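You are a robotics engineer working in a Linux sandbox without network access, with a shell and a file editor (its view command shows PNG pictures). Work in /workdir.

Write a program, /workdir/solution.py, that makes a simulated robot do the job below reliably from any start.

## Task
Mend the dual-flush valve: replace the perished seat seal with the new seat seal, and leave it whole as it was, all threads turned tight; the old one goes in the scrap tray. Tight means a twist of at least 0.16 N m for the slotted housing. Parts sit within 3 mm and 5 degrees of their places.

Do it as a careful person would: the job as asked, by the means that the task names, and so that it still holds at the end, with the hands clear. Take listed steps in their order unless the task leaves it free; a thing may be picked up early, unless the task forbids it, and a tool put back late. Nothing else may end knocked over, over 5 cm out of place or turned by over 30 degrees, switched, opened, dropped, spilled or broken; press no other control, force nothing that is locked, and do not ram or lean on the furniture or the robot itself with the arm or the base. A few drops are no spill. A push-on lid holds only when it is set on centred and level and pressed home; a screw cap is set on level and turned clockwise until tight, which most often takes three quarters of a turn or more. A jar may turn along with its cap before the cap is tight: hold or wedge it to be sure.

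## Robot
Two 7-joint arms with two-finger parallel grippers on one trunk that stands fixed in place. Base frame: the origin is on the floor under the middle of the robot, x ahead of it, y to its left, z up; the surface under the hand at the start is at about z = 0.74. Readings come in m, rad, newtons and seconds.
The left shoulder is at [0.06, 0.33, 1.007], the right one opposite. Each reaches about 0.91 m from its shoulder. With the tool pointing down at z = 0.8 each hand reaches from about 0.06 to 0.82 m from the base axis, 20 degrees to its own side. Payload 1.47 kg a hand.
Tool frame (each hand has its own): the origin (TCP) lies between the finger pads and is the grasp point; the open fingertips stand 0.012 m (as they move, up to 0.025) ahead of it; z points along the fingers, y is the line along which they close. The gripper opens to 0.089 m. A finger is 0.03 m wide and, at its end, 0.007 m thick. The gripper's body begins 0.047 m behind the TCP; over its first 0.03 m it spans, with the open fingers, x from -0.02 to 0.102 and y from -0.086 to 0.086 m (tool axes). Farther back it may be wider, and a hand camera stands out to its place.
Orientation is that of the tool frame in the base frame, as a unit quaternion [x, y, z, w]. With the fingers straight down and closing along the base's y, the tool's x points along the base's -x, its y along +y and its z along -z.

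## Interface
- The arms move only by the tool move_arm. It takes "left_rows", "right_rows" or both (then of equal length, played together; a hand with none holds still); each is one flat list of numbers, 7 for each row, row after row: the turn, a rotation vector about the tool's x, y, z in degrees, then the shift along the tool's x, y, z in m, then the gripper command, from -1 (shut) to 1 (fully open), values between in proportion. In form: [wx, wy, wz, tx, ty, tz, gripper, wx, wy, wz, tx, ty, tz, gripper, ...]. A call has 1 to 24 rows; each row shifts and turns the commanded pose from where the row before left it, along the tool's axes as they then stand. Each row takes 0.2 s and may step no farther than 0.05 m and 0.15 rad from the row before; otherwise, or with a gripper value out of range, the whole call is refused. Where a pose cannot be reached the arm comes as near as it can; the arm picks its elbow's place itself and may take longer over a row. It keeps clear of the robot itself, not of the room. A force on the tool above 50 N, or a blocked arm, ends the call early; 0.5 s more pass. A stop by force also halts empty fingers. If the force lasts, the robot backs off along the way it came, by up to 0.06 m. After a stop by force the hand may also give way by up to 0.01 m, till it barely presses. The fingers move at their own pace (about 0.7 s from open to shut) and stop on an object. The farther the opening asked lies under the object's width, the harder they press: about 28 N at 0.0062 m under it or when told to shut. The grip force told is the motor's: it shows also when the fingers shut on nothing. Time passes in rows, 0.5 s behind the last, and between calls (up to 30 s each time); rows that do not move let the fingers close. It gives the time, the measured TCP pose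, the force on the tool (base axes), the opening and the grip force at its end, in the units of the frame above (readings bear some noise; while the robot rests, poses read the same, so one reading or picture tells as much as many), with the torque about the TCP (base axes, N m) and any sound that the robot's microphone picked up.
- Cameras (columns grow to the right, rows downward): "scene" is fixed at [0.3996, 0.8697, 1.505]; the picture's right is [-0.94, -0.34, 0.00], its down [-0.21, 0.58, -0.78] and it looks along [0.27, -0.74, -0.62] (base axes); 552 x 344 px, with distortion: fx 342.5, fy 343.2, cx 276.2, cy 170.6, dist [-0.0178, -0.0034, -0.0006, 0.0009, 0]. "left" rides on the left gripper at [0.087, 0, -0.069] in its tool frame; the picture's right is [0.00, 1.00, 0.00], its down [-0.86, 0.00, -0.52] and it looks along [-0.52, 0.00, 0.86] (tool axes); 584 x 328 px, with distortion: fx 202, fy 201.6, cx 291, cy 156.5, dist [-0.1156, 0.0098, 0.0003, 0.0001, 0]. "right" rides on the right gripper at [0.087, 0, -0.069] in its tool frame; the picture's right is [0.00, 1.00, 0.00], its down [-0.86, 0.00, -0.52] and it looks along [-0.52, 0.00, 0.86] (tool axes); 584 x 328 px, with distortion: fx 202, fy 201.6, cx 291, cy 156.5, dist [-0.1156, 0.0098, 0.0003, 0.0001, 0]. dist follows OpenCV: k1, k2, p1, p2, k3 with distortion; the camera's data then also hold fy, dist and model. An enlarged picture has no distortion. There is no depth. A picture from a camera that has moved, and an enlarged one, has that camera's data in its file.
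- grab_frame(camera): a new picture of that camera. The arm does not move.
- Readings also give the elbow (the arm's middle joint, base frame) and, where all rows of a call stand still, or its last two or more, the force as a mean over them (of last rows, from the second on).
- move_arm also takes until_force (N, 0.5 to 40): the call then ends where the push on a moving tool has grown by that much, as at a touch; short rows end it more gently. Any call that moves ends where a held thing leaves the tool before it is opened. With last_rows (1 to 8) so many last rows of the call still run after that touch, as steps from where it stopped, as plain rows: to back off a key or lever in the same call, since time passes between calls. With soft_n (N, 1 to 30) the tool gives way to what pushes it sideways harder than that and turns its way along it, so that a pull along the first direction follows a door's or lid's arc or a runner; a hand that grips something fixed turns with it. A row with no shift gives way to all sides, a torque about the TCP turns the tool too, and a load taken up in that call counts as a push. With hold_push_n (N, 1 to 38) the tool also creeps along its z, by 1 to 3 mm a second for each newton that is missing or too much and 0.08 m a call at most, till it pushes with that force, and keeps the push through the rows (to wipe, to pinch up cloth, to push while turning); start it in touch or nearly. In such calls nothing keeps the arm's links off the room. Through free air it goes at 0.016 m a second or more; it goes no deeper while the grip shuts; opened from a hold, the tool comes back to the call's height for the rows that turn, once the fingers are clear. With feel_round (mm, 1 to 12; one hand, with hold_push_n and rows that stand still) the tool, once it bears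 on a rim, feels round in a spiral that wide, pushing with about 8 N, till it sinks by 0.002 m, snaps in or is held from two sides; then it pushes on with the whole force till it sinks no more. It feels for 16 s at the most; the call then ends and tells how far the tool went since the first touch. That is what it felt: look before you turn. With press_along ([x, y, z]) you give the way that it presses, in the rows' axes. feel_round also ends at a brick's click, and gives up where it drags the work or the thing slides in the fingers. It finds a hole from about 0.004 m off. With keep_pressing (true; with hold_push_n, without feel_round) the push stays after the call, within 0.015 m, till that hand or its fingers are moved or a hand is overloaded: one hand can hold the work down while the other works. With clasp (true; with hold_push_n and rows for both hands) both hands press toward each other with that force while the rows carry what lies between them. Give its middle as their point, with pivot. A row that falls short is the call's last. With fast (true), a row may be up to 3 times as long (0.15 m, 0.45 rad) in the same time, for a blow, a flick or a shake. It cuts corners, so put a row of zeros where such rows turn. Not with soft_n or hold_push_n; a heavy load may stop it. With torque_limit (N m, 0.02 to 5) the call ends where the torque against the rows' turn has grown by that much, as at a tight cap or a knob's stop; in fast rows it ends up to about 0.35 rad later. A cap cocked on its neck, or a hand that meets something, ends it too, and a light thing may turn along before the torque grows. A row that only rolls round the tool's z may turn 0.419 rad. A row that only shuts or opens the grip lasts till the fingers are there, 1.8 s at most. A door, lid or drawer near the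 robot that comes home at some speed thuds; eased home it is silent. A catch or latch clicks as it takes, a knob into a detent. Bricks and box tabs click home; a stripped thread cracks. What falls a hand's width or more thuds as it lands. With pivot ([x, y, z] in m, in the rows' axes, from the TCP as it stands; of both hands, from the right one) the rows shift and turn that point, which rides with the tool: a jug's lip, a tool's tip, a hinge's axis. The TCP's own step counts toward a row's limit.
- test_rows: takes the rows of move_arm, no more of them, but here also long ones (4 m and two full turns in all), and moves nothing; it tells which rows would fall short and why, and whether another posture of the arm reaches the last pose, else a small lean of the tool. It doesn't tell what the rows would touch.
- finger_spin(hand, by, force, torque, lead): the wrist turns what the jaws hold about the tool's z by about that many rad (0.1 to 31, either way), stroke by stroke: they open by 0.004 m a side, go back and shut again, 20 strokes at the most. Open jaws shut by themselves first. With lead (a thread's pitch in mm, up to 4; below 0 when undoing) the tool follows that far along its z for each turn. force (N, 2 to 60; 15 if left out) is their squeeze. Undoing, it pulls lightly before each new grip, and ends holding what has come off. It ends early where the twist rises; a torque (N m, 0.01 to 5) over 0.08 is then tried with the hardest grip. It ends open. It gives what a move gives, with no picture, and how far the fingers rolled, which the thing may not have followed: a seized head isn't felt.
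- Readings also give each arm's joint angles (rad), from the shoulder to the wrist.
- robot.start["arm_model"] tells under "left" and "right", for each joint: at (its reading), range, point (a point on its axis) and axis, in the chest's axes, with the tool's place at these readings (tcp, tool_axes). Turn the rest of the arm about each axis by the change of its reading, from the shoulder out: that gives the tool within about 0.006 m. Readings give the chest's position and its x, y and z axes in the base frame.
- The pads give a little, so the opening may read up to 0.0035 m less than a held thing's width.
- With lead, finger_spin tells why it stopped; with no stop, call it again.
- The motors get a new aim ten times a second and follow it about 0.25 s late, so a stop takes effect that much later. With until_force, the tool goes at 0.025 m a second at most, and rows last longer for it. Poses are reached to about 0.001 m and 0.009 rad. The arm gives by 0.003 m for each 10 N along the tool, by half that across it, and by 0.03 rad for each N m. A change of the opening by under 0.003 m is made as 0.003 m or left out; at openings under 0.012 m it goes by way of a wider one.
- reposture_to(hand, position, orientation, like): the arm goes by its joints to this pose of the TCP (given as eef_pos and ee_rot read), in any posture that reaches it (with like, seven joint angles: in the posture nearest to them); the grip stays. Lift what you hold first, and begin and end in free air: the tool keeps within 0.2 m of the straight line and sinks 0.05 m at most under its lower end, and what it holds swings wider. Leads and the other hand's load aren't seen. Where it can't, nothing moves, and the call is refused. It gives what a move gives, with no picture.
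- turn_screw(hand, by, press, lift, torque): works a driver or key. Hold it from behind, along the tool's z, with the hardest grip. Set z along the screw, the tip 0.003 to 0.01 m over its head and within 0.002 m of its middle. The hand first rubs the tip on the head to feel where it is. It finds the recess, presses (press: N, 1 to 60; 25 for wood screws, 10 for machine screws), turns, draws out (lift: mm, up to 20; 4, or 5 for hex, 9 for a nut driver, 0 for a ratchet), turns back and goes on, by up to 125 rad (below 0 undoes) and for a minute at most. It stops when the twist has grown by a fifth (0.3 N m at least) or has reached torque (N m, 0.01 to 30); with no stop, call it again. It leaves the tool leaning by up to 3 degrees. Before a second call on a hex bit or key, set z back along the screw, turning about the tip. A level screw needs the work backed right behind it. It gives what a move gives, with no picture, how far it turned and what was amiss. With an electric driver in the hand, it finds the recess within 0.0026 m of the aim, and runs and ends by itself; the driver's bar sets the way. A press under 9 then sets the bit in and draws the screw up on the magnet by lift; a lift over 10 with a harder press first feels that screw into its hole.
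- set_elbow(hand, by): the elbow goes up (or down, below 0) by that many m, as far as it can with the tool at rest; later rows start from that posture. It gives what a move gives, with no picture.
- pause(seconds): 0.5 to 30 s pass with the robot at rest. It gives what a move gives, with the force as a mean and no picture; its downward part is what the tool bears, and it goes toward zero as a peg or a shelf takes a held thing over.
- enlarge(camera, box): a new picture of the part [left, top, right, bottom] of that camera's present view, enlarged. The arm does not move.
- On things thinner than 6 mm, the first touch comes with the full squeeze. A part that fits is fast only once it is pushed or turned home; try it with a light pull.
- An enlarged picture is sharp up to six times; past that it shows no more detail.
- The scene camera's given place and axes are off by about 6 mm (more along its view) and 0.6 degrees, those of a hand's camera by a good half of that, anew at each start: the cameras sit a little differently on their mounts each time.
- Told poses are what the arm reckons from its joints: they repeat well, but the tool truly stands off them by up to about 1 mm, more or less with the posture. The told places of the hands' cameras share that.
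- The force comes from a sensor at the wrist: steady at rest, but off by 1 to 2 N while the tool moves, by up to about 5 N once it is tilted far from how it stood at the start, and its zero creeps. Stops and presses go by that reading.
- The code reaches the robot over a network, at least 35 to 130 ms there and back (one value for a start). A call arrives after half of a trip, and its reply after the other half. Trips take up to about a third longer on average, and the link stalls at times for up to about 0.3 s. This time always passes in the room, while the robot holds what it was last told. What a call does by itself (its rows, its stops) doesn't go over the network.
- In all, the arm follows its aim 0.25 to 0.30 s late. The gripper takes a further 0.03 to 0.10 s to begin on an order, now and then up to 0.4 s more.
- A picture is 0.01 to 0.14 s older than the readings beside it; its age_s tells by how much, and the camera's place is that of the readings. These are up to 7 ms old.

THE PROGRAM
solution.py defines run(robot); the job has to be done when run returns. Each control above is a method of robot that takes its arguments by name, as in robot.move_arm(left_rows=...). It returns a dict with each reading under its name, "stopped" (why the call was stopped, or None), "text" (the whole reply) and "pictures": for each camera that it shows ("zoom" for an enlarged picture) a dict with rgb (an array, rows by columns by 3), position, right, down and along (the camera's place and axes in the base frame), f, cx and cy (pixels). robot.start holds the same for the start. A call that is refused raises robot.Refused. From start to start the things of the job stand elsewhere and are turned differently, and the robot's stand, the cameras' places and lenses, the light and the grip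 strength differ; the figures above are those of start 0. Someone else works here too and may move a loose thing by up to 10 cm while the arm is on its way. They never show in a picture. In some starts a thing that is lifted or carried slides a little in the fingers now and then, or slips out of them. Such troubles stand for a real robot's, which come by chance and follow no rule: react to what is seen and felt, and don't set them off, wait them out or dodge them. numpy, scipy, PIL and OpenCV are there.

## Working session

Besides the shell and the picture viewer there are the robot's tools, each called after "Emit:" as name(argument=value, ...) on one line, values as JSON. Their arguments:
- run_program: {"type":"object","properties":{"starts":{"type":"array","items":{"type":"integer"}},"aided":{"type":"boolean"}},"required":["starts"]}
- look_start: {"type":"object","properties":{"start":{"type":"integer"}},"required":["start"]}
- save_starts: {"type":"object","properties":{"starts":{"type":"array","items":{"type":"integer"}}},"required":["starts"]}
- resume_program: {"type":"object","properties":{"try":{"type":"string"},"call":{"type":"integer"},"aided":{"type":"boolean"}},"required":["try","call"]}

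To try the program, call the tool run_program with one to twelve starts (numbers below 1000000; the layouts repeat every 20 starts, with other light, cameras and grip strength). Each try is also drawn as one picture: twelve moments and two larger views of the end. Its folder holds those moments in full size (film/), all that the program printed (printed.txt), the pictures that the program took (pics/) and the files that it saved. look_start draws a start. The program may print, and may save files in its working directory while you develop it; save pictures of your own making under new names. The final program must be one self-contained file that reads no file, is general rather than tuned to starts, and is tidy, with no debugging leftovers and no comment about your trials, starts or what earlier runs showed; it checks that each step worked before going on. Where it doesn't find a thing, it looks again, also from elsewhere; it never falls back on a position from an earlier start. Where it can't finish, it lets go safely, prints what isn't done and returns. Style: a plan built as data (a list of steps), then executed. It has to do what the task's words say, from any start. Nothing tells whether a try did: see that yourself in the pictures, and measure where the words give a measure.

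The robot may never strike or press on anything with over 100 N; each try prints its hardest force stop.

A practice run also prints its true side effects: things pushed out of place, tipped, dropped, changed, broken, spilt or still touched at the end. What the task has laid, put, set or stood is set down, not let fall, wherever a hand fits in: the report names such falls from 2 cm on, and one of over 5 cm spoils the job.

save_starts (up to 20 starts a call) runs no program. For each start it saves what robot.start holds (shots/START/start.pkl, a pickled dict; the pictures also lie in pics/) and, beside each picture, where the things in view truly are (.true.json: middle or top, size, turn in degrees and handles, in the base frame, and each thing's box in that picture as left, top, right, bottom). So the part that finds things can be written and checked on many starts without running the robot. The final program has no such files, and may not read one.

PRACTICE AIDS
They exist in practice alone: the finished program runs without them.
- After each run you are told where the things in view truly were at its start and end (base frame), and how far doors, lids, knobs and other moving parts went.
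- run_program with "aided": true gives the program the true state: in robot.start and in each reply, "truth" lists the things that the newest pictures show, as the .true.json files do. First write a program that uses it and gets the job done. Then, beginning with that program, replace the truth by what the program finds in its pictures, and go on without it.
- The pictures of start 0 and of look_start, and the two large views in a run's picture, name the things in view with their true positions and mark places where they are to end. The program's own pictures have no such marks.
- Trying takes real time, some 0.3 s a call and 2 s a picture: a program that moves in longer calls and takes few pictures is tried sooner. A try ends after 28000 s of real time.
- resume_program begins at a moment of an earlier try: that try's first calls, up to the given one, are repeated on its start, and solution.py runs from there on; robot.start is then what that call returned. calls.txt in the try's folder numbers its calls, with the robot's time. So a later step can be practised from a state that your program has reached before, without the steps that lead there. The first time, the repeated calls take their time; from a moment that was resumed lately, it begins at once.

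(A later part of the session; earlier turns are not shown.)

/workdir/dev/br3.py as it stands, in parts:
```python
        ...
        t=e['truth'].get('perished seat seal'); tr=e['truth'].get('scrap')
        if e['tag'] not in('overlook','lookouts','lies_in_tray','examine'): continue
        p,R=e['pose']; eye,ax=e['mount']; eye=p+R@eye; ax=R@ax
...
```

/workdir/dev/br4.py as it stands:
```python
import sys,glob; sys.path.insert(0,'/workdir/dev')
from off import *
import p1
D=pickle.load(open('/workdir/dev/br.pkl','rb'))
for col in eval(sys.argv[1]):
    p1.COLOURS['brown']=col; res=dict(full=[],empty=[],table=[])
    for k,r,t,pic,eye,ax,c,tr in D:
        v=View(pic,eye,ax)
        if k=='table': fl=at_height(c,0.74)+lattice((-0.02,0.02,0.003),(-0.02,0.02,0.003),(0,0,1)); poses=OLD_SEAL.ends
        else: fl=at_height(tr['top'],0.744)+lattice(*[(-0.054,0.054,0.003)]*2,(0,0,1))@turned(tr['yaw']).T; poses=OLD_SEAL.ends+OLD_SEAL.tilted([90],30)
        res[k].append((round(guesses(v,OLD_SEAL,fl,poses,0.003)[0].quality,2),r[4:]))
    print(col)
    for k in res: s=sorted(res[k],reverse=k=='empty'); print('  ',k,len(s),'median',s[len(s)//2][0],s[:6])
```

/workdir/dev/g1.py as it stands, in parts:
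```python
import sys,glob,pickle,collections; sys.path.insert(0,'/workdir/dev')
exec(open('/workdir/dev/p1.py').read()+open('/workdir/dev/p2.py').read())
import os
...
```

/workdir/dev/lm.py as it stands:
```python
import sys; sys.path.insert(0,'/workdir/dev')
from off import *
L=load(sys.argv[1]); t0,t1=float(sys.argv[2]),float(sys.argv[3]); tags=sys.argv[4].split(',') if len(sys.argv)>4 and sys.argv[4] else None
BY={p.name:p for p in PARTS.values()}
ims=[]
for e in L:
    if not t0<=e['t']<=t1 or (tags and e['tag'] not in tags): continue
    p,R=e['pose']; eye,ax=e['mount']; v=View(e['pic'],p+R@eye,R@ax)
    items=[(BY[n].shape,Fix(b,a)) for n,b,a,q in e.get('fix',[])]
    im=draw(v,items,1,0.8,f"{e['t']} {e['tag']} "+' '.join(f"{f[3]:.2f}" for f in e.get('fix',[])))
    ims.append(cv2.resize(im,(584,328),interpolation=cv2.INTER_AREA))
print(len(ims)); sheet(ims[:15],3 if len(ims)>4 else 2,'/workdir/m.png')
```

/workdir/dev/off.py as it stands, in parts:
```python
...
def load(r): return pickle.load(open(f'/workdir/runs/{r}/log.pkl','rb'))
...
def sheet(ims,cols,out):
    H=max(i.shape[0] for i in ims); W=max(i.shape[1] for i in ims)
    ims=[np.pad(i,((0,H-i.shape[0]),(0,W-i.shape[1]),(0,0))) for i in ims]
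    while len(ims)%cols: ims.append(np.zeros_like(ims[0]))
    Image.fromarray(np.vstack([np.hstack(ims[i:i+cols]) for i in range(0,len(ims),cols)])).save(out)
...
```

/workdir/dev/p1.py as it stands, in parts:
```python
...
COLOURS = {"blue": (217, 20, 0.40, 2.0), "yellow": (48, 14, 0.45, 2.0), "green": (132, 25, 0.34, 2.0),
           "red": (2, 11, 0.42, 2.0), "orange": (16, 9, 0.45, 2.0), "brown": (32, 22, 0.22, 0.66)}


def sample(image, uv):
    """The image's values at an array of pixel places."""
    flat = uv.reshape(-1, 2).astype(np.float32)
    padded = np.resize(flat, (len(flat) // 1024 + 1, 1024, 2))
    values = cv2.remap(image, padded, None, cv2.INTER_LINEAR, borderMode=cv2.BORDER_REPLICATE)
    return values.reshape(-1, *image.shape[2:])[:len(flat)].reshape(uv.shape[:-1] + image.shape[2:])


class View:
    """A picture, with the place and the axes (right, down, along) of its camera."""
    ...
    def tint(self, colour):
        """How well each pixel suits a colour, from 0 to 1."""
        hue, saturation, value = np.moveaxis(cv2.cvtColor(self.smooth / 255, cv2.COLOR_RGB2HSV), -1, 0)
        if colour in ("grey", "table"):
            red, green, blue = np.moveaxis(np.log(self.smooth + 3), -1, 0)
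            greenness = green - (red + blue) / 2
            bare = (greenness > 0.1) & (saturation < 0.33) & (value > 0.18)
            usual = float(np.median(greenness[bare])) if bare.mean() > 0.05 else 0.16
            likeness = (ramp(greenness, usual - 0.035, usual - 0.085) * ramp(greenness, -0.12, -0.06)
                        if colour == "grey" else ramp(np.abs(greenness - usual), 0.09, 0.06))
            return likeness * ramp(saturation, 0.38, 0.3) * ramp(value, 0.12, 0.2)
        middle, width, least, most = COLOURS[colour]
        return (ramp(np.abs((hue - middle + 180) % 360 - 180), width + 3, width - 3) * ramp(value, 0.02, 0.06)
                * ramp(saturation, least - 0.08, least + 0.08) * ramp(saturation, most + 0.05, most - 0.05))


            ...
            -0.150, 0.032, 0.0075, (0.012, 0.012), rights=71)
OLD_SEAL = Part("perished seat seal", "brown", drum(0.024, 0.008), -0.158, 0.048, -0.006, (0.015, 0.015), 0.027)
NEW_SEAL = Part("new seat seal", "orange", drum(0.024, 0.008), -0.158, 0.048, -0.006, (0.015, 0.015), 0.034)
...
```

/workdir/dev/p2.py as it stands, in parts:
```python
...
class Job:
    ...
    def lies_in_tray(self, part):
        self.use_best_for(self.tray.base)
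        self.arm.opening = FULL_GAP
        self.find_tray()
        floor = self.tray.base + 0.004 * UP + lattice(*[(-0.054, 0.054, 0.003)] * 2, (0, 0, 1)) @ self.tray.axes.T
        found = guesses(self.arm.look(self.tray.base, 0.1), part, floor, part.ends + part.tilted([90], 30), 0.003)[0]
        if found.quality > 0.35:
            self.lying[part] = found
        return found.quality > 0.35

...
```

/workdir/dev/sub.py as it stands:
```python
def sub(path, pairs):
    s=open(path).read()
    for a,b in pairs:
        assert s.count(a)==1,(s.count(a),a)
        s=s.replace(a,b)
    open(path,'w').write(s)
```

View /workdir/m.png

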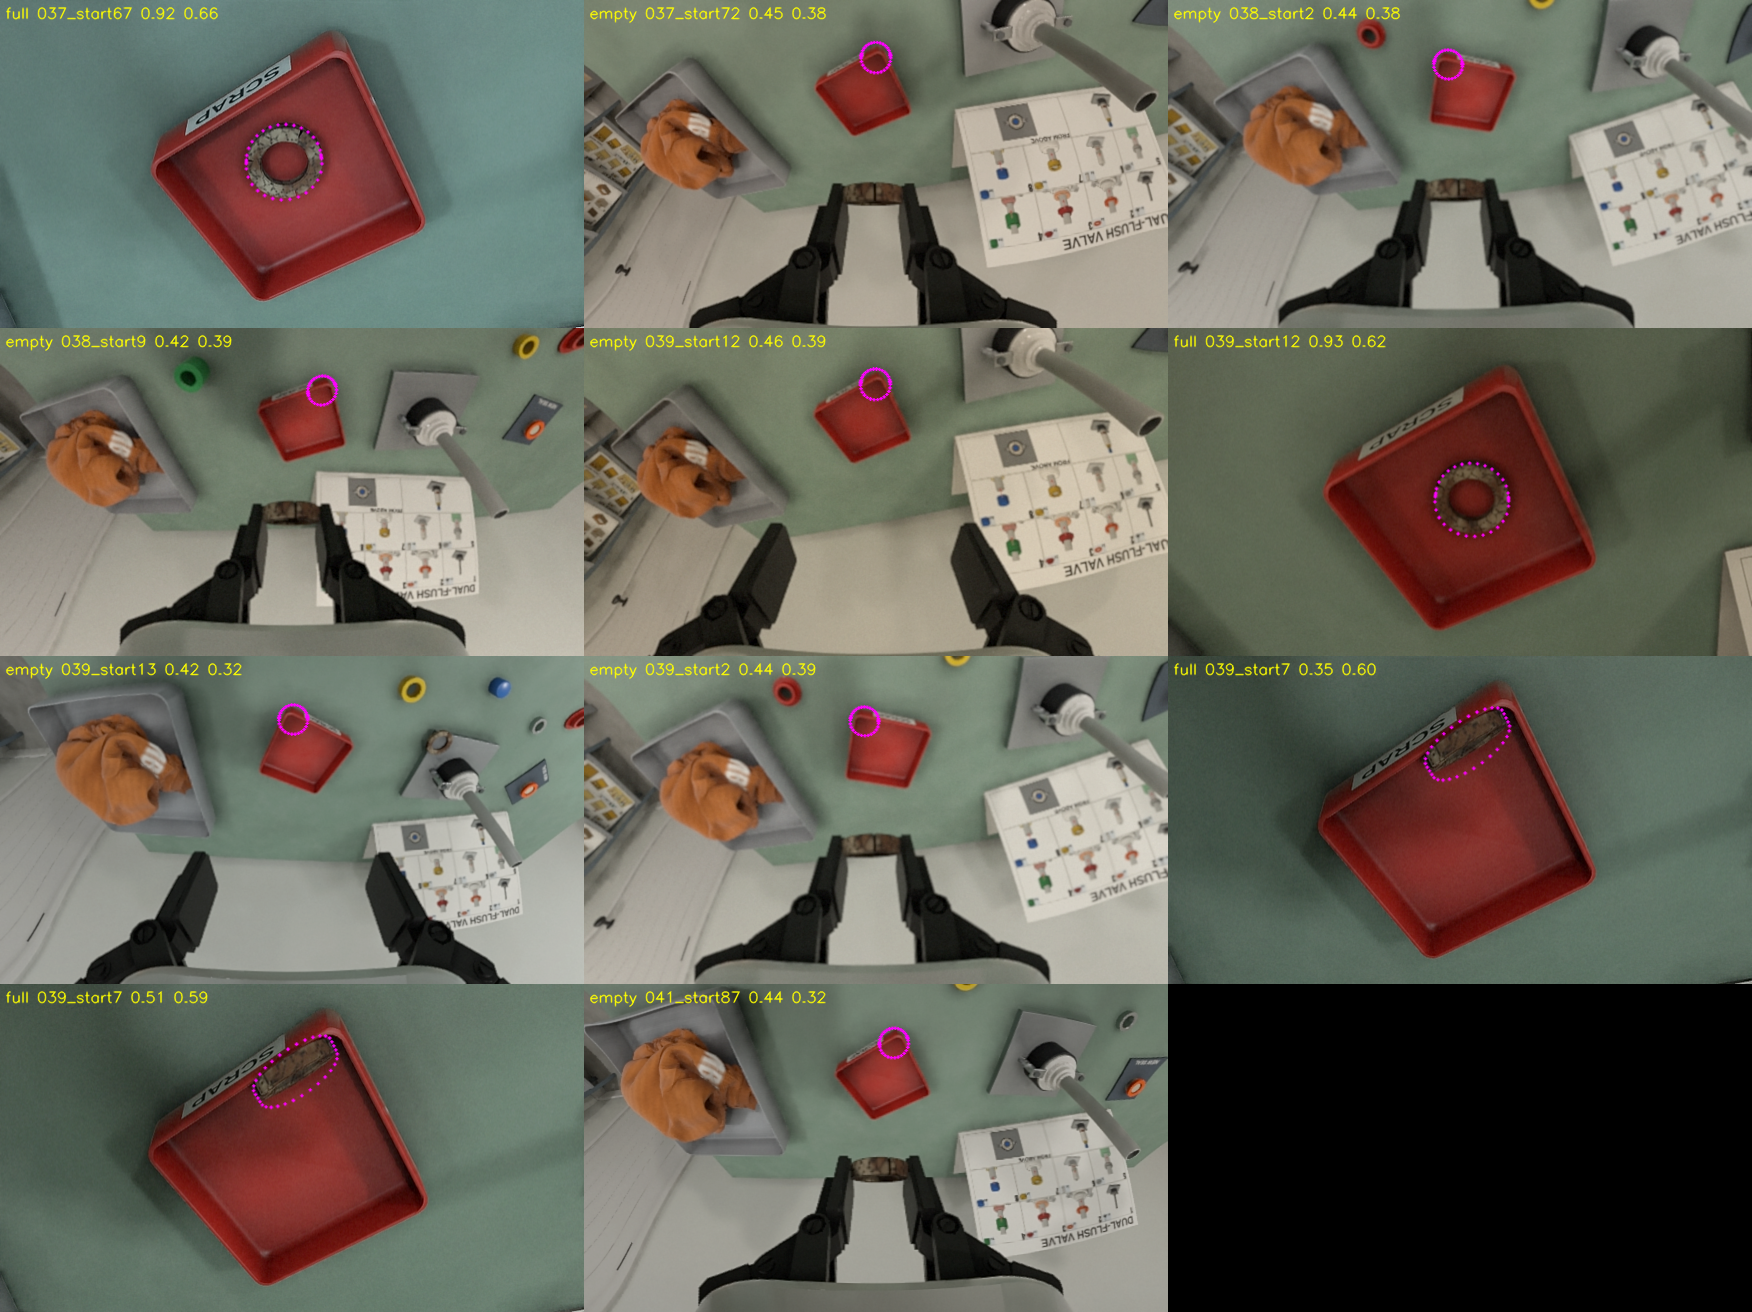

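```bash
cd /workdir && sed -i "s/res\[k\].append((round(guesses/if k=='empty' and pic['f']<300: continue\n        res[k].append((round(guesses/" dev/br4.py && python3 dev/br4.py "[(32,22,0.22,0.66),(35,26,0.12,0.66),(37,28,0.11,0.66),(35,26,0.10,0.66)]"
python3 - <<'EOF'
import sys; sys.path.insert(0,'/workdir/dev')
from off import *
import glob
H=[]
for f in sorted(glob.glob('/workdir/runs/0[34]*/log.pkl')):
    try: L=pickle.load(open(f,'rb'))
    except Exception: continue
    e=[e for e in L if e['tag']=='overlook']
    if not e: continue
    v=View(e[0]['pic']); m=v.tint('table')>0.9
    if m.mean()<0.1: continue
    hsv=cv2.cvtColor(v.smooth/255,cv2.COLOR_RGB2HSV)[m]
    H.append((round(float(np.percentile(hsv[:,0],5))),round(float(np.median(hsv[:,0]))),f.split('/')[-2]))
print(sorted(H)[:8],sorted(H)[-4:])
EOF
```

```text
(32, 22, 0.22, 0.66)
   full 71 median 1.0 [(0.57, 'start67'), (0.6, 'start7'), (0.61, 'start7'), (0.82, 'start64'), (0.85, 'start70'), (0.9, 'start63')]
   empty 14 median 0.28 [(0.34, 'start9'), (0.31, 'start100'), (0.29, 'start95'), (0.29, 'start95'), (0.29, 'start12'), (0.28, 'start8')]
   table 19 median 0.95 [(0.09, 'start92'), (0.33, 'start92'), (0.42, 'start92'), (0.51, 'start92'), (0.61, 'start92'), (0.63, 'start59')]
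(35, 26, 0.12, 0.66)
   full 71 median 1.0 [(0.6, 'start7'), (0.6, 'start7'), (0.89, 'start67'), (0.93, 'start12'), (0.99, 'start68'), (0.99, 'start71')]
   empty 14 median 0.31 [(0.38, 'start10'), (0.36, 'start93'), (0.36, 'start9'), (0.36, 'start100'), (0.34, 'start95'), (0.34, 'start95')]
   table 19 median 1.0 [(0.33, 'start92'), (0.69, 'start92'), (0.75, 'start92'), (0.79, 'start92'), (0.87, 'start59'), (0.91, 'start92')]
(37, 28, 0.11, 0.66)
   full 71 median 1.0 [(0.6, 'start7'), (0.6, 'start7'), (0.92, 'start67'), (0.93, 'start12'), (0.99, 'start68'), (0.99, 'start71')]
   empty 14 median 0.33 [(0.4, 'start10'), (0.36, 'start93'), (0.36, 'start9'), (0.36, 'start12'), (0.36, 'start100'), (0.34, 'start95')]
   table 19 median 1.0 [(0.38, 'start92'), (0.72, 'start92'), (0.79, 'start92'), (0.86, 'start92'), (0.9, 'start59'), (0.94, 'start92')]
(35, 26, 0.1, 0.66)
   full 71 median 1.0 [(0.6, 'start7'), (0.6, 'start7'), (0.93, 'start12'), (0.95, 'start67'), (0.99, 'start68'), (0.99, 'start71')]
   empty 14 median 0.31 [(0.39, 'start10'), (0.36, 'start93'), (0.36, 'start100'), (0.35, 'start9'), (0.34, 'start95'), (0.34, 'start95')]
   table 19 median 1.0 [(0.37, 'start92'), (0.73, 'start92'), (0.8, 'start92'), (0.83, 'start92'), (0.87, 'start59'), (0.94, 'start92')]
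[(80, 85, '039_start12'), (86, 90, '037_start72'), (91, 96, '032_start42'), (91, 96, '033_start42'), (94, 101, '041_start79'), (94, 101, '043_start79'), (95, 100, '034_start66'), (95, 102, '031_start9')] [(167, 169, '044_start99'), (168, 173, '031_start1'), (168, 173, '038_start1'), (168, 173, '039_start1')]
```

```bash
cd /workdir && cat > dev/br6.py <<'EOF'
import sys,glob; sys.path.insert(0,'/workdir/dev')
from off import *
import p1
ims=[]
for r in ['039_start12','037_start72','044_start92','037_start67']:
    L=load(r); es=[e for e in L if 'perished' in e['step'] and e['tag'] in('gauge',)][:1]+[e for e in L if 'perished' in e['step'] and e['tag'] in('overlook','lookouts')][-2:-1]
    for e in es:
        ims.append(cv2.resize(e['pic']['rgb'],(438,246)))
        for col in [(32,22,0.22,0.66),(35,26,0.16,0.66),(35,26,0.10,0.66)]:
            p1.COLOURS['brown']=col
            ims.append(cv2.resize(np.repeat((View(e['pic']).tint('brown')*255).astype(np.uint8)[...,None],3,-1),(438,246)))
sheet(ims,4,'/workdir/m.png')
EOF
python3 dev/br6.py
```

```text
(no output)
```

View /workdir/m.png

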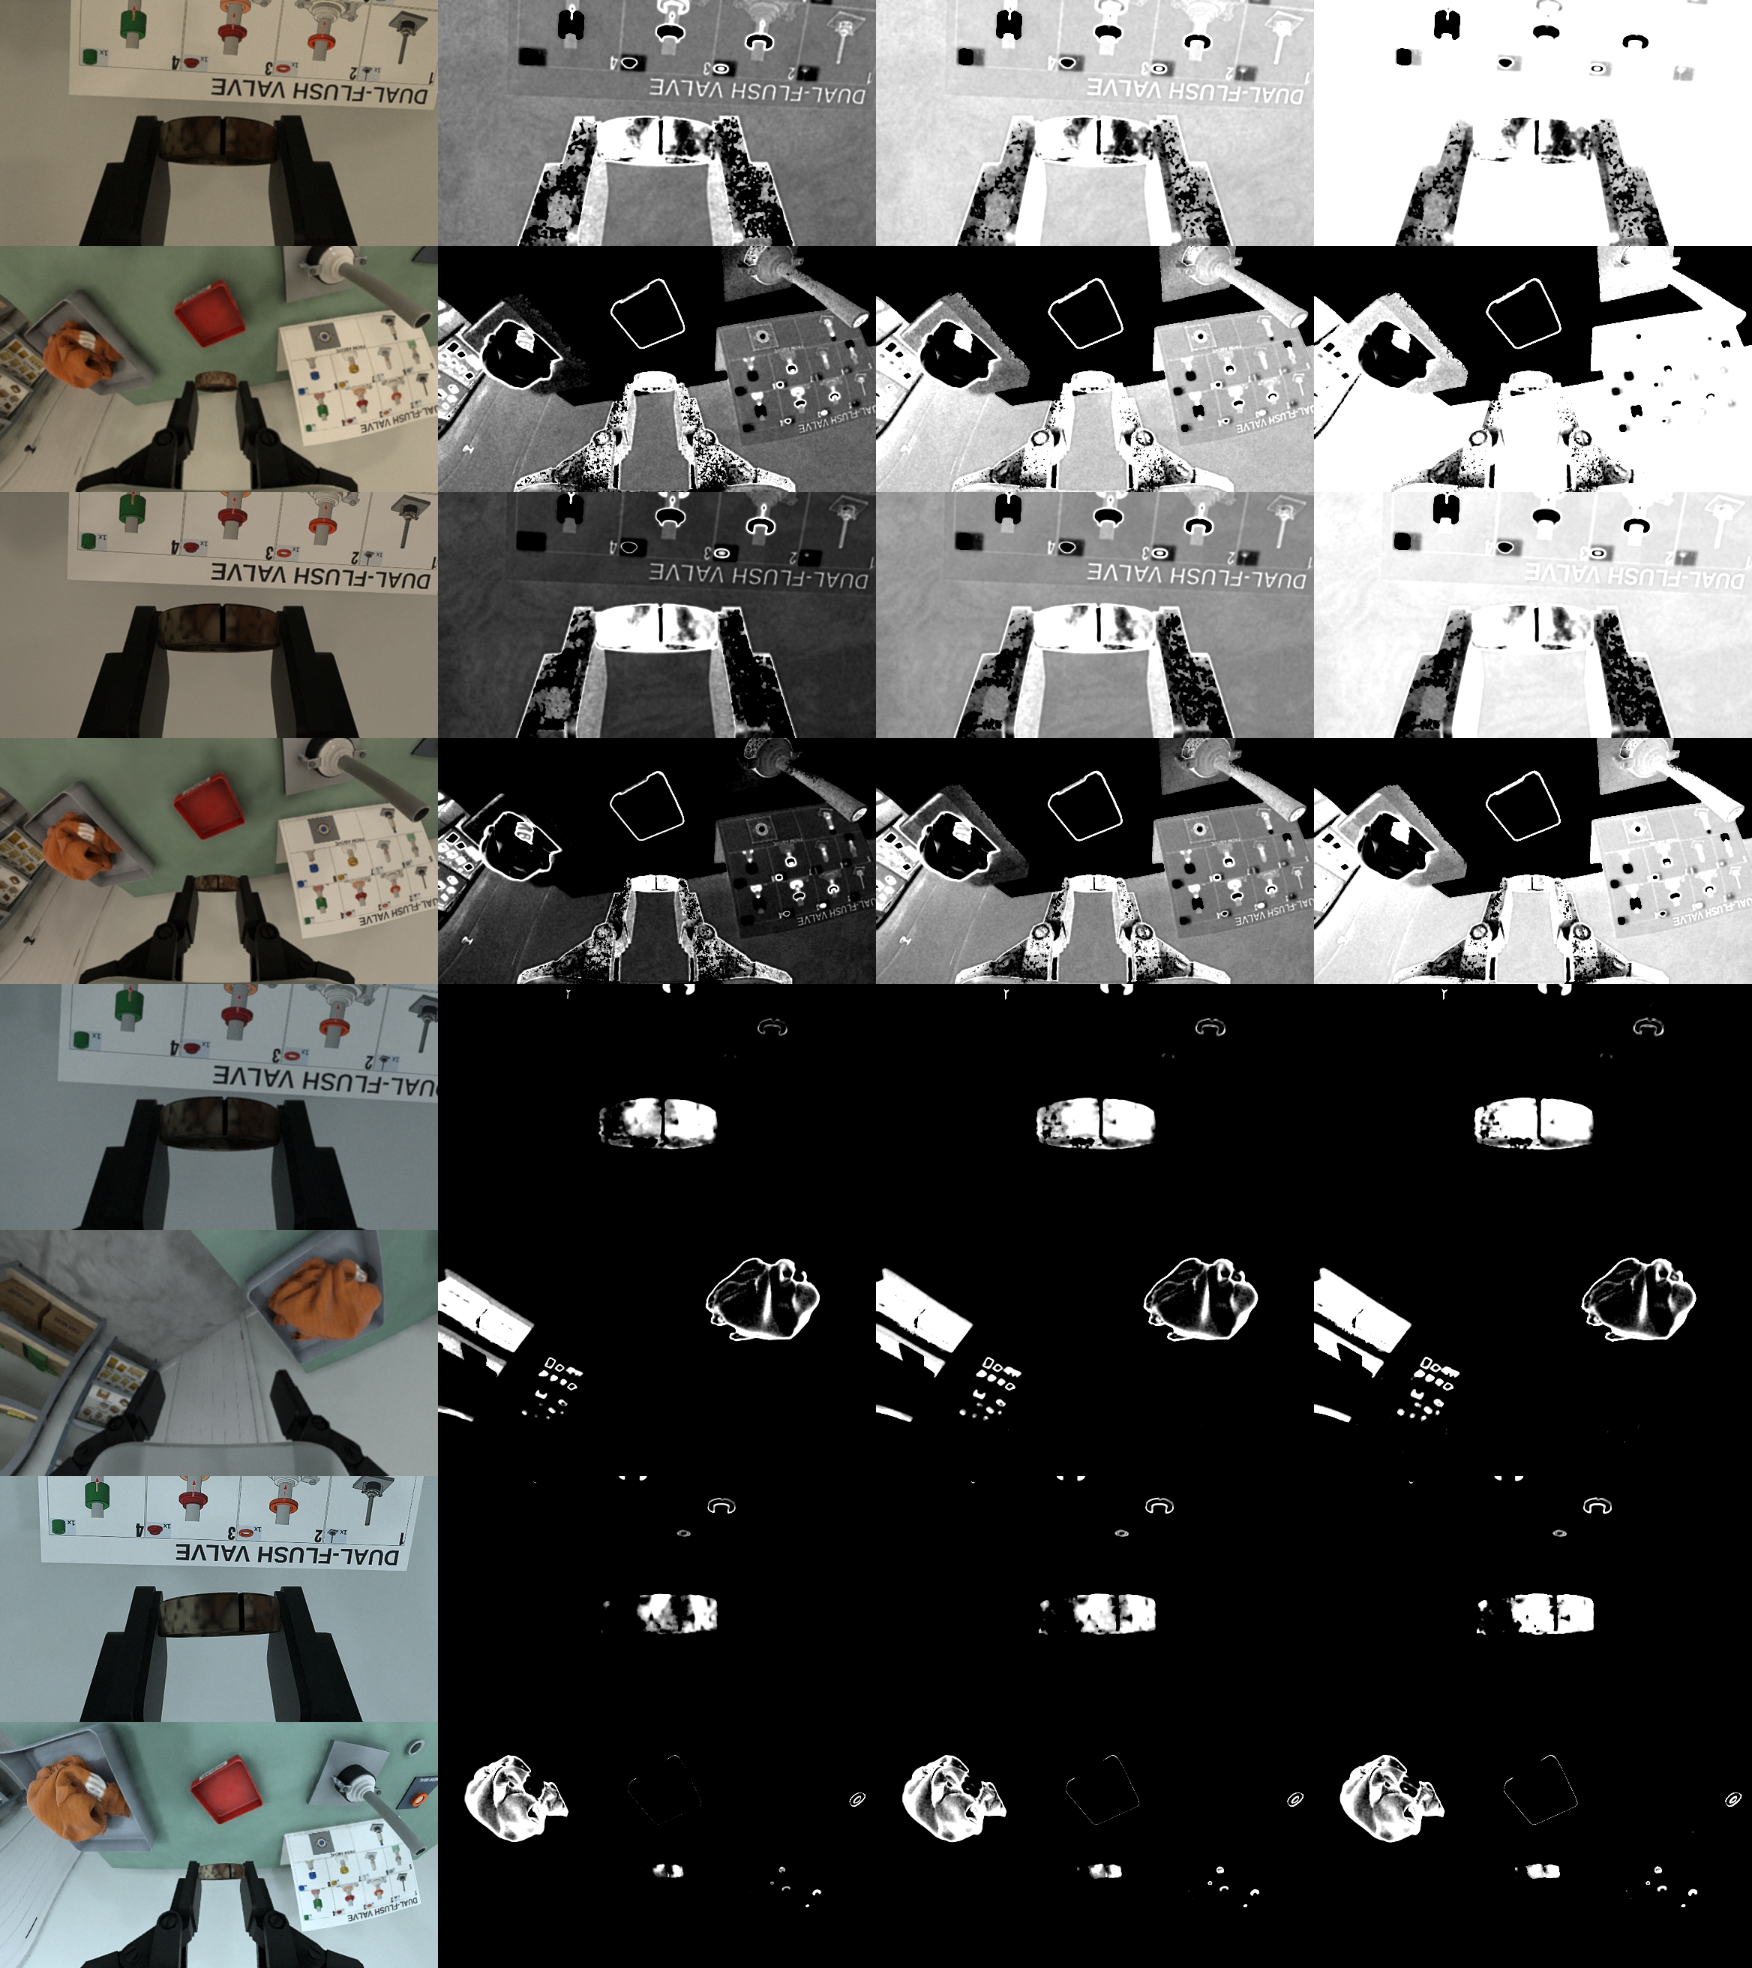

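```bash
cd /workdir && cp dev/p1.py dev/p1_v5.py && cp dev/p2.py dev/p2_v5.py && python3 - <<'EOF'
import sys; sys.path.insert(0,'/workdir/dev')
from sub import sub
sub('/workdir/dev/p1.py',[
('''        hue, saturation, value = np.moveaxis(cv2.cvtColor(self.smooth / 255, cv2.COLOR_RGB2HSV), -1, 0)
        if colour in ("grey", "table"):
            red, green, blue = np.moveaxis(np.log(self.smooth + 3), -1, 0)
''','''        hue, saturation, value = hsv(self.smooth)
        red, green, blue = np.moveaxis(np.log(self.smooth + 3), -1, 0)
        if colour == "brown":       # it is so dull that the colour cast has to be taken out first
            cast = np.clip(np.median((red - blue)[saturation <= max(0.4, saturation.min())]), -0.35, 0.3)
            hue, saturation, value = hsv(self.smooth * np.exp([-cast / 2, 0, cast / 2]))
        if colour in ("grey", "table"):
'''),
('''def sample(image, uv):''','''def hsv(rgb):
    return np.moveaxis(cv2.cvtColor((rgb / 255).astype(np.float32), cv2.COLOR_RGB2HSV), -1, 0)


def sample(image, uv):'''),
])
EOF
sed -i 's/for col in \[(32,22,0.22,0.66),(35,26,0.16,0.66),(35,26,0.10,0.66)\]/for col in [(32,22,0.22,0.66),(35,25,0.22,0.7),(35,25,0.18,0.72)]/' dev/br6.py; python3 dev/br6.py; python3 dev/br4.py "[(32,22,0.22,0.66),(35,25,0.22,0.7),(35,25,0.18,0.72)]"
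```

```text
(32, 22, 0.22, 0.66)
   full 71 median 1.0 [(0.59, 'start7'), (0.6, 'start7'), (0.98, 'start68'), (0.98, 'start81'), (0.99, 'start12'), (0.99, 'start57')]
   empty 14 median 0.29 [(0.39, 'start93'), (0.34, 'start10'), (0.33, 'start95'), (0.32, 'start12'), (0.32, 'start100'), (0.31, 'start95')]
   table 19 median 1.0 [(0.36, 'start59'), (0.53, 'start92'), (0.77, 'start92'), (0.77, 'start95'), (0.79, 'start92'), (0.86, 'start12')]
(35, 25, 0.22, 0.7)
   full 71 median 1.0 [(0.6, 'start7'), (0.61, 'start7'), (0.99, 'start68'), (0.99, 'start71'), (0.99, 'start81'), (1.0, 'start0')]
   empty 14 median 0.3 [(0.39, 'start93'), (0.36, 'start12'), (0.36, 'start10'), (0.32, 'start95'), (0.32, 'start59'), (0.32, 'start100')]
   table 19 median 1.0 [(0.4, 'start59'), (0.55, 'start92'), (0.78, 'start92'), (0.78, 'start95'), (0.81, 'start92'), (0.9, 'start12')]
(35, 25, 0.18, 0.72)
   full 71 median 1.0 [(0.6, 'start7'), (0.61, 'start7'), (0.99, 'start68'), (0.99, 'start71'), (0.99, 'start81'), (1.0, 'start0')]
   empty 14 median 0.33 [(0.4, 'start10'), (0.39, 'start93'), (0.37, 'start12'), (0.34, 'start95'), (0.34, 'start100'), (0.33, 'start95')]
   table 19 median 1.0 [(0.44, 'start59'), (0.72, 'start92'), (0.88, 'start92'), (0.92, 'start92'), (0.92, 'start95'), (0.96, 'start12')]
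```

View /workdir/m.png

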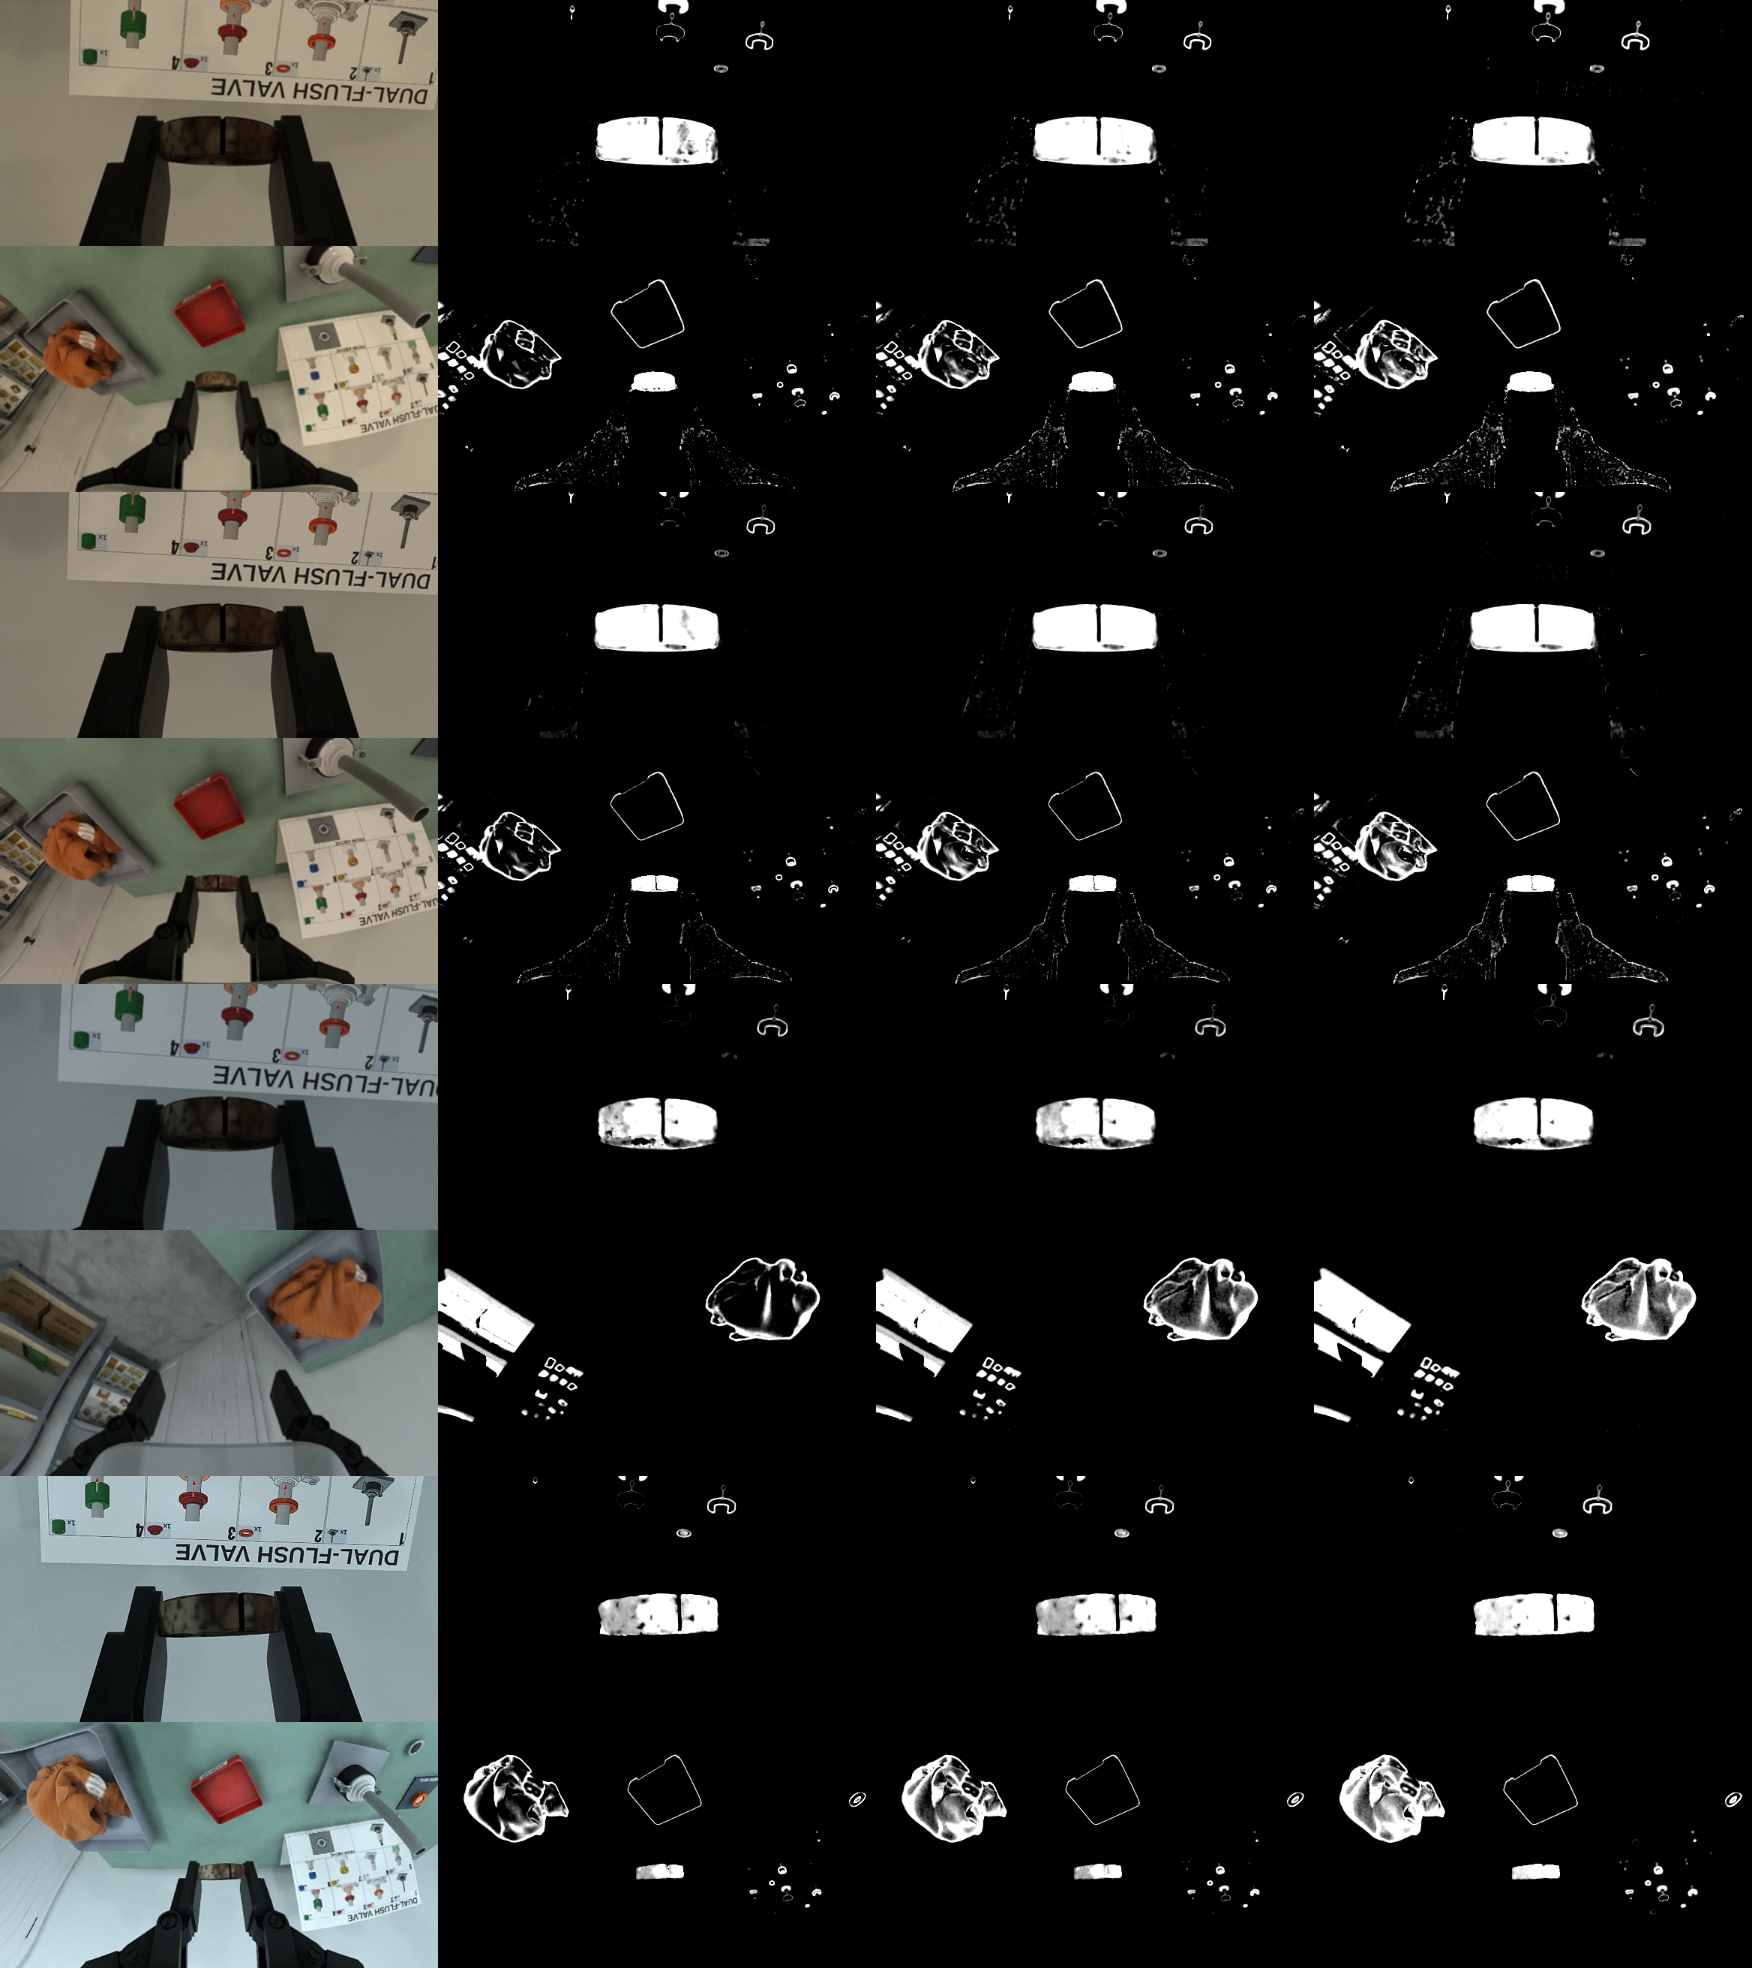

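```bash
cd /workdir && python3 - <<'EOF'
import sys; sys.path.insert(0,'/workdir/dev')
from sub import sub
sub('/workdir/dev/p1.py',[('"brown": (32, 22, 0.22, 0.66)','"brown": (35, 25, 0.18, 0.72)')])
sub('/workdir/dev/p2.py',[('''        if found.quality > 0.35:
            self.lying[part] = found
        return found.quality > 0.35''','''        if found.quality > 0.5:
            self.lying[part] = found
        return found.quality > 0.5''')])
EOF
awk '/# take off the ballast/,0' runs/044_start99/dev.txt | cut -c1-180 | grep -v 'spot.*NONE' | head -70; python3 dev/lm.py 044_start99 425 470 examine,measure,overlook
```

```text
# take off the ballast ring t=403.3 call=261
  hand ballast r t=420.5 q=0.80 tilt=0.1 err=[-0.1, 0.3, 1.5] T=0 yaw=-90.0
     slide [0.4, 0.1, 1.2] gap 0.036 gf 22.5
   ! t=423.5 ['test_rows', 'right hand would fall short: row 1 (row 1: the arm is stretched; short by 0.011 m and 0.244 rad; no clear posture reaches the last pose from here; it ']
   ! t=425.9 ['heard: thud']
  DROP mode 2
Trouble while trying to take off the ballast ring: dropped on purpose
  LOSS ballast ring t 428.7 hand at [-0.102  0.103  0.279] now (array([-0.117, -0.002,  0.017]), 90) True
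  mouth g=0.90 q=0.74 shift [1.2, 0.3, 0.0] err [2.3, 0.5, 0.6]
  spot ballast r t=435.9 q=0.61 tilt=90.0 err=[1.9, -2.5, 0.6] T=90 yaw=83.0 ax=0
  exam ballast r t=435.9 q=0.30 tilt=90.0 err=[0.3, -4.0, 0.3] T=90 yaw=83.0 ax=165
  choose right pick at [-0.13 -0.  ] d 0.49 lean 32 swing 31 room 20.0 cost 0.05 spent 2
  near ballast r t=445.5 NONE true=([0.544, -0.192, 0.758], 90) seen=True
Trouble while trying to take off the ballast ring: the ballast ring isn't where it seemed to be
  mouth g=0.92 q=0.78 shift [-0.5, 0.5, 0.0] err [0.6, 0.7, 0.6]
  spot ballast r t=455.0 q=0.62 tilt=90.0 err=[2.4, 0.0, 0.6] T=90 yaw=83.0 ax=0
  exam ballast r t=455.0 q=0.32 tilt=90.0 err=[0.8, -0.2, 0.1] T=90 yaw=83.0 ax=173
  spot ballast r t=455.0 q=0.54 tilt=90.0 err=[41.4, 59.5, 18.6] T=90 yaw=83.0 ax=80
  exam ballast r t=455.0 NONE true=([0.544, -0.192, 0.758], 90) seen=True
  spot ballast r t=459.2 q=0.74 tilt=0.0 err=[234.7, 119.5, -11.4] T=90 yaw=83.0
  exam ballast r t=462.2 NONE true=([0.544, -0.192, 0.758], 90) seen=True
  spot ballast r t=462.2 q=0.65 tilt=0.0 err=[161.8, 3.6, 6.6] T=90 yaw=83.0
  exam ballast r t=462.2 NONE true=([0.544, -0.192, 0.758], 90) seen=True
  spot ballast r t=462.2 q=0.55 tilt=0.0 err=[174.6, 278.1, -11.4] T=90 yaw=83.0
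  exam ballast r t=466.9 NONE true=([0.544, -0.192, 0.758], 90) seen=True
  spot ballast r t=469.9 q=0.67 tilt=0.0 err=[148.2, -83.5, 6.6] T=90 yaw=83.0
  exam ballast r t=473.1 NONE true=([0.544, -0.192, 0.758], 90) seen=True
  spot ballast r t=473.1 q=0.63 tilt=0.0 err=[-160.6, 803.7, -11.4] T=90 yaw=83.0
  exam ballast r t=478.4 NONE true=([0.544, -0.192, 0.758], 90) seen=True
  spot ballast r t=478.4 q=0.52 tilt=90.0 err=[480.1, 323.5, 0.6] T=90 yaw=83.0 ax=140
  exam ballast r t=478.4 NONE true=([0.544, -0.192, 0.758], 90) seen=True
  spot ballast r t=484.4 q=0.60 tilt=0.0 err=[372.1, 289.8, -11.4] T=90 yaw=83.0
  exam ballast r t=487.0 q=0.26 tilt=90.0 err=[446.8, 145.8, -0.0] T=90 yaw=83.0 ax=106
  spot ballast r t=487.0 q=0.56 tilt=0.0 err=[403.0, 140.3, -11.4] T=90 yaw=83.0
  exam ballast r t=487.0 q=0.30 tilt=90.0 err=[412.8, 142.9, -0.0] T=90 yaw=83.0 ax=107
  spot ballast r t=487.0 q=0.53 tilt=90.0 err=[222.9, 33.5, 0.6] T=90 yaw=83.0 ax=20
  exam ballast r t=487.0 NONE true=([0.544, -0.192, 0.758], 90) seen=True
  spot ballast r t=490.2 q=0.58 tilt=90.0 err=[199.2, -138.9, 0.6] T=90 yaw=83.0 ax=140
  exam ballast r t=492.9 NONE true=([0.544, -0.192, 0.758], 90) seen=True
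  spot ballast r t=492.9 q=0.53 tilt=0.0 err=[-138.6, 553.7, -11.4] T=90 yaw=83.0
  exam ballast r t=497.7 NONE true=([0.544, -0.192, 0.758], 90) seen=True
  spot ballast r t=497.7 q=0.50 tilt=90.0 err=[38.8, -131.5, 18.6] T=90 yaw=83.0 ax=20
  exam ballast r t=502.1 NONE true=([0.544, -0.192, 0.758], 90) seen=True
  spot ballast r t=506.7 q=0.61 tilt=0.0 err=[119.8, -172.4, -11.4] T=90 yaw=83.0
  exam ballast r t=510.8 NONE true=([0.544, -0.192, 0.758], 90) seen=True
  spot ballast r t=510.8 q=0.60 tilt=0.0 err=[290.5, -96.4, -11.4] T=90 yaw=83.0
  exam ballast r t=510.8 NONE true=([0.544, -0.192, 0.758], 90) seen=True
  spot ballast r t=510.8 q=0.56 tilt=0.0 err=[150.2, -29.2, 6.6] T=90 yaw=83.0
  exam ballast r t=510.8 NONE true=([0.544, -0.192, 0.758], 90) seen=True
  spot ballast r t=516.3 q=0.59 tilt=0.0 err=[311.6, 98.4, -11.4] T=90 yaw=83.0
  exam ballast r t=520.4 NONE true=([0.544, -0.192, 0.758], 90) seen=True
  spot ballast r t=520.4 q=0.58 tilt=0.0 err=[151.3, 76.5, 6.6] T=90 yaw=83.0
  exam ballast r t=523.2 NONE true=([0.544, -0.192, 0.758], 90) seen=True
  spot ballast r t=523.2 q=0.57 tilt=0.0 err=[138.7, 34.8, 6.6] T=90 yaw=83.0
  exam ballast r t=523.2 NONE true=([0.544, -0.192, 0.758], 90) seen=True
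  spot ballast r t=528.6 q=0.64 tilt=90.0 err=[184.9, 31.6, 18.6] T=90 yaw=83.0 ax=0
  exam ballast r t=532.3 NONE true=([0.544, -0.192, 0.758], 90) seen=True
  spot ballast r t=537.0 q=0.68 tilt=90.0 err=[101.8, 3.1, 18.6] T=90 yaw=83.0 ax=0
  exam ballast r t=541.1 NONE true=([0.544, -0.192, 0.758], 90) seen=True
  spot ballast r t=545.9 q=0.59 tilt=0.0 err=[254.9, 78.6, -11.4] T=90 yaw=83.0
  exam ballast r t=549.9 q=0.30 tilt=60.5 err=[162.4, 207.7, 0.3] T=90 yaw=83.0 ax=8
  spot ballast r t=549.9 q=0.54 tilt=0.0 err=[176.9, 244.2, -11.4] T=90 yaw=83.0
  exam ballast r t=549.9 NONE true=([0.544, -0.192, 0.758], 90) seen=True
  spot ballast r t=549.9 q=0.50 tilt=0.0 err=[284.0, 45.4, -11.4] T=90 yaw=83.0
  exam ballast r t=549.9 NONE true=([0.544, -0.192, 0.758], 90) seen=True
  spot ballast r t=566.0 q=0.68 tilt=90.0 err=[-87.7, 268.7, 0.6] T=90 yaw=83.0 ax=20
  exam ballast r t=570.0 NONE true=([0.544, -0.192, 0.758], 90) seen=True
  spot ballast r t=570.0 q=0.53 tilt=0.0 err=[95.3, -258.6, -11.4] T=90 yaw=83.0
  exam ballast r t=575.1 NONE true=([0.544, -0.192, 0.758], 90) seen=True
  spot ballast r t=575.1 q=0.52 tilt=90.0 err=[400.6, -353.4, 0.6] T=90 yaw=83.0 ax=140
9
```

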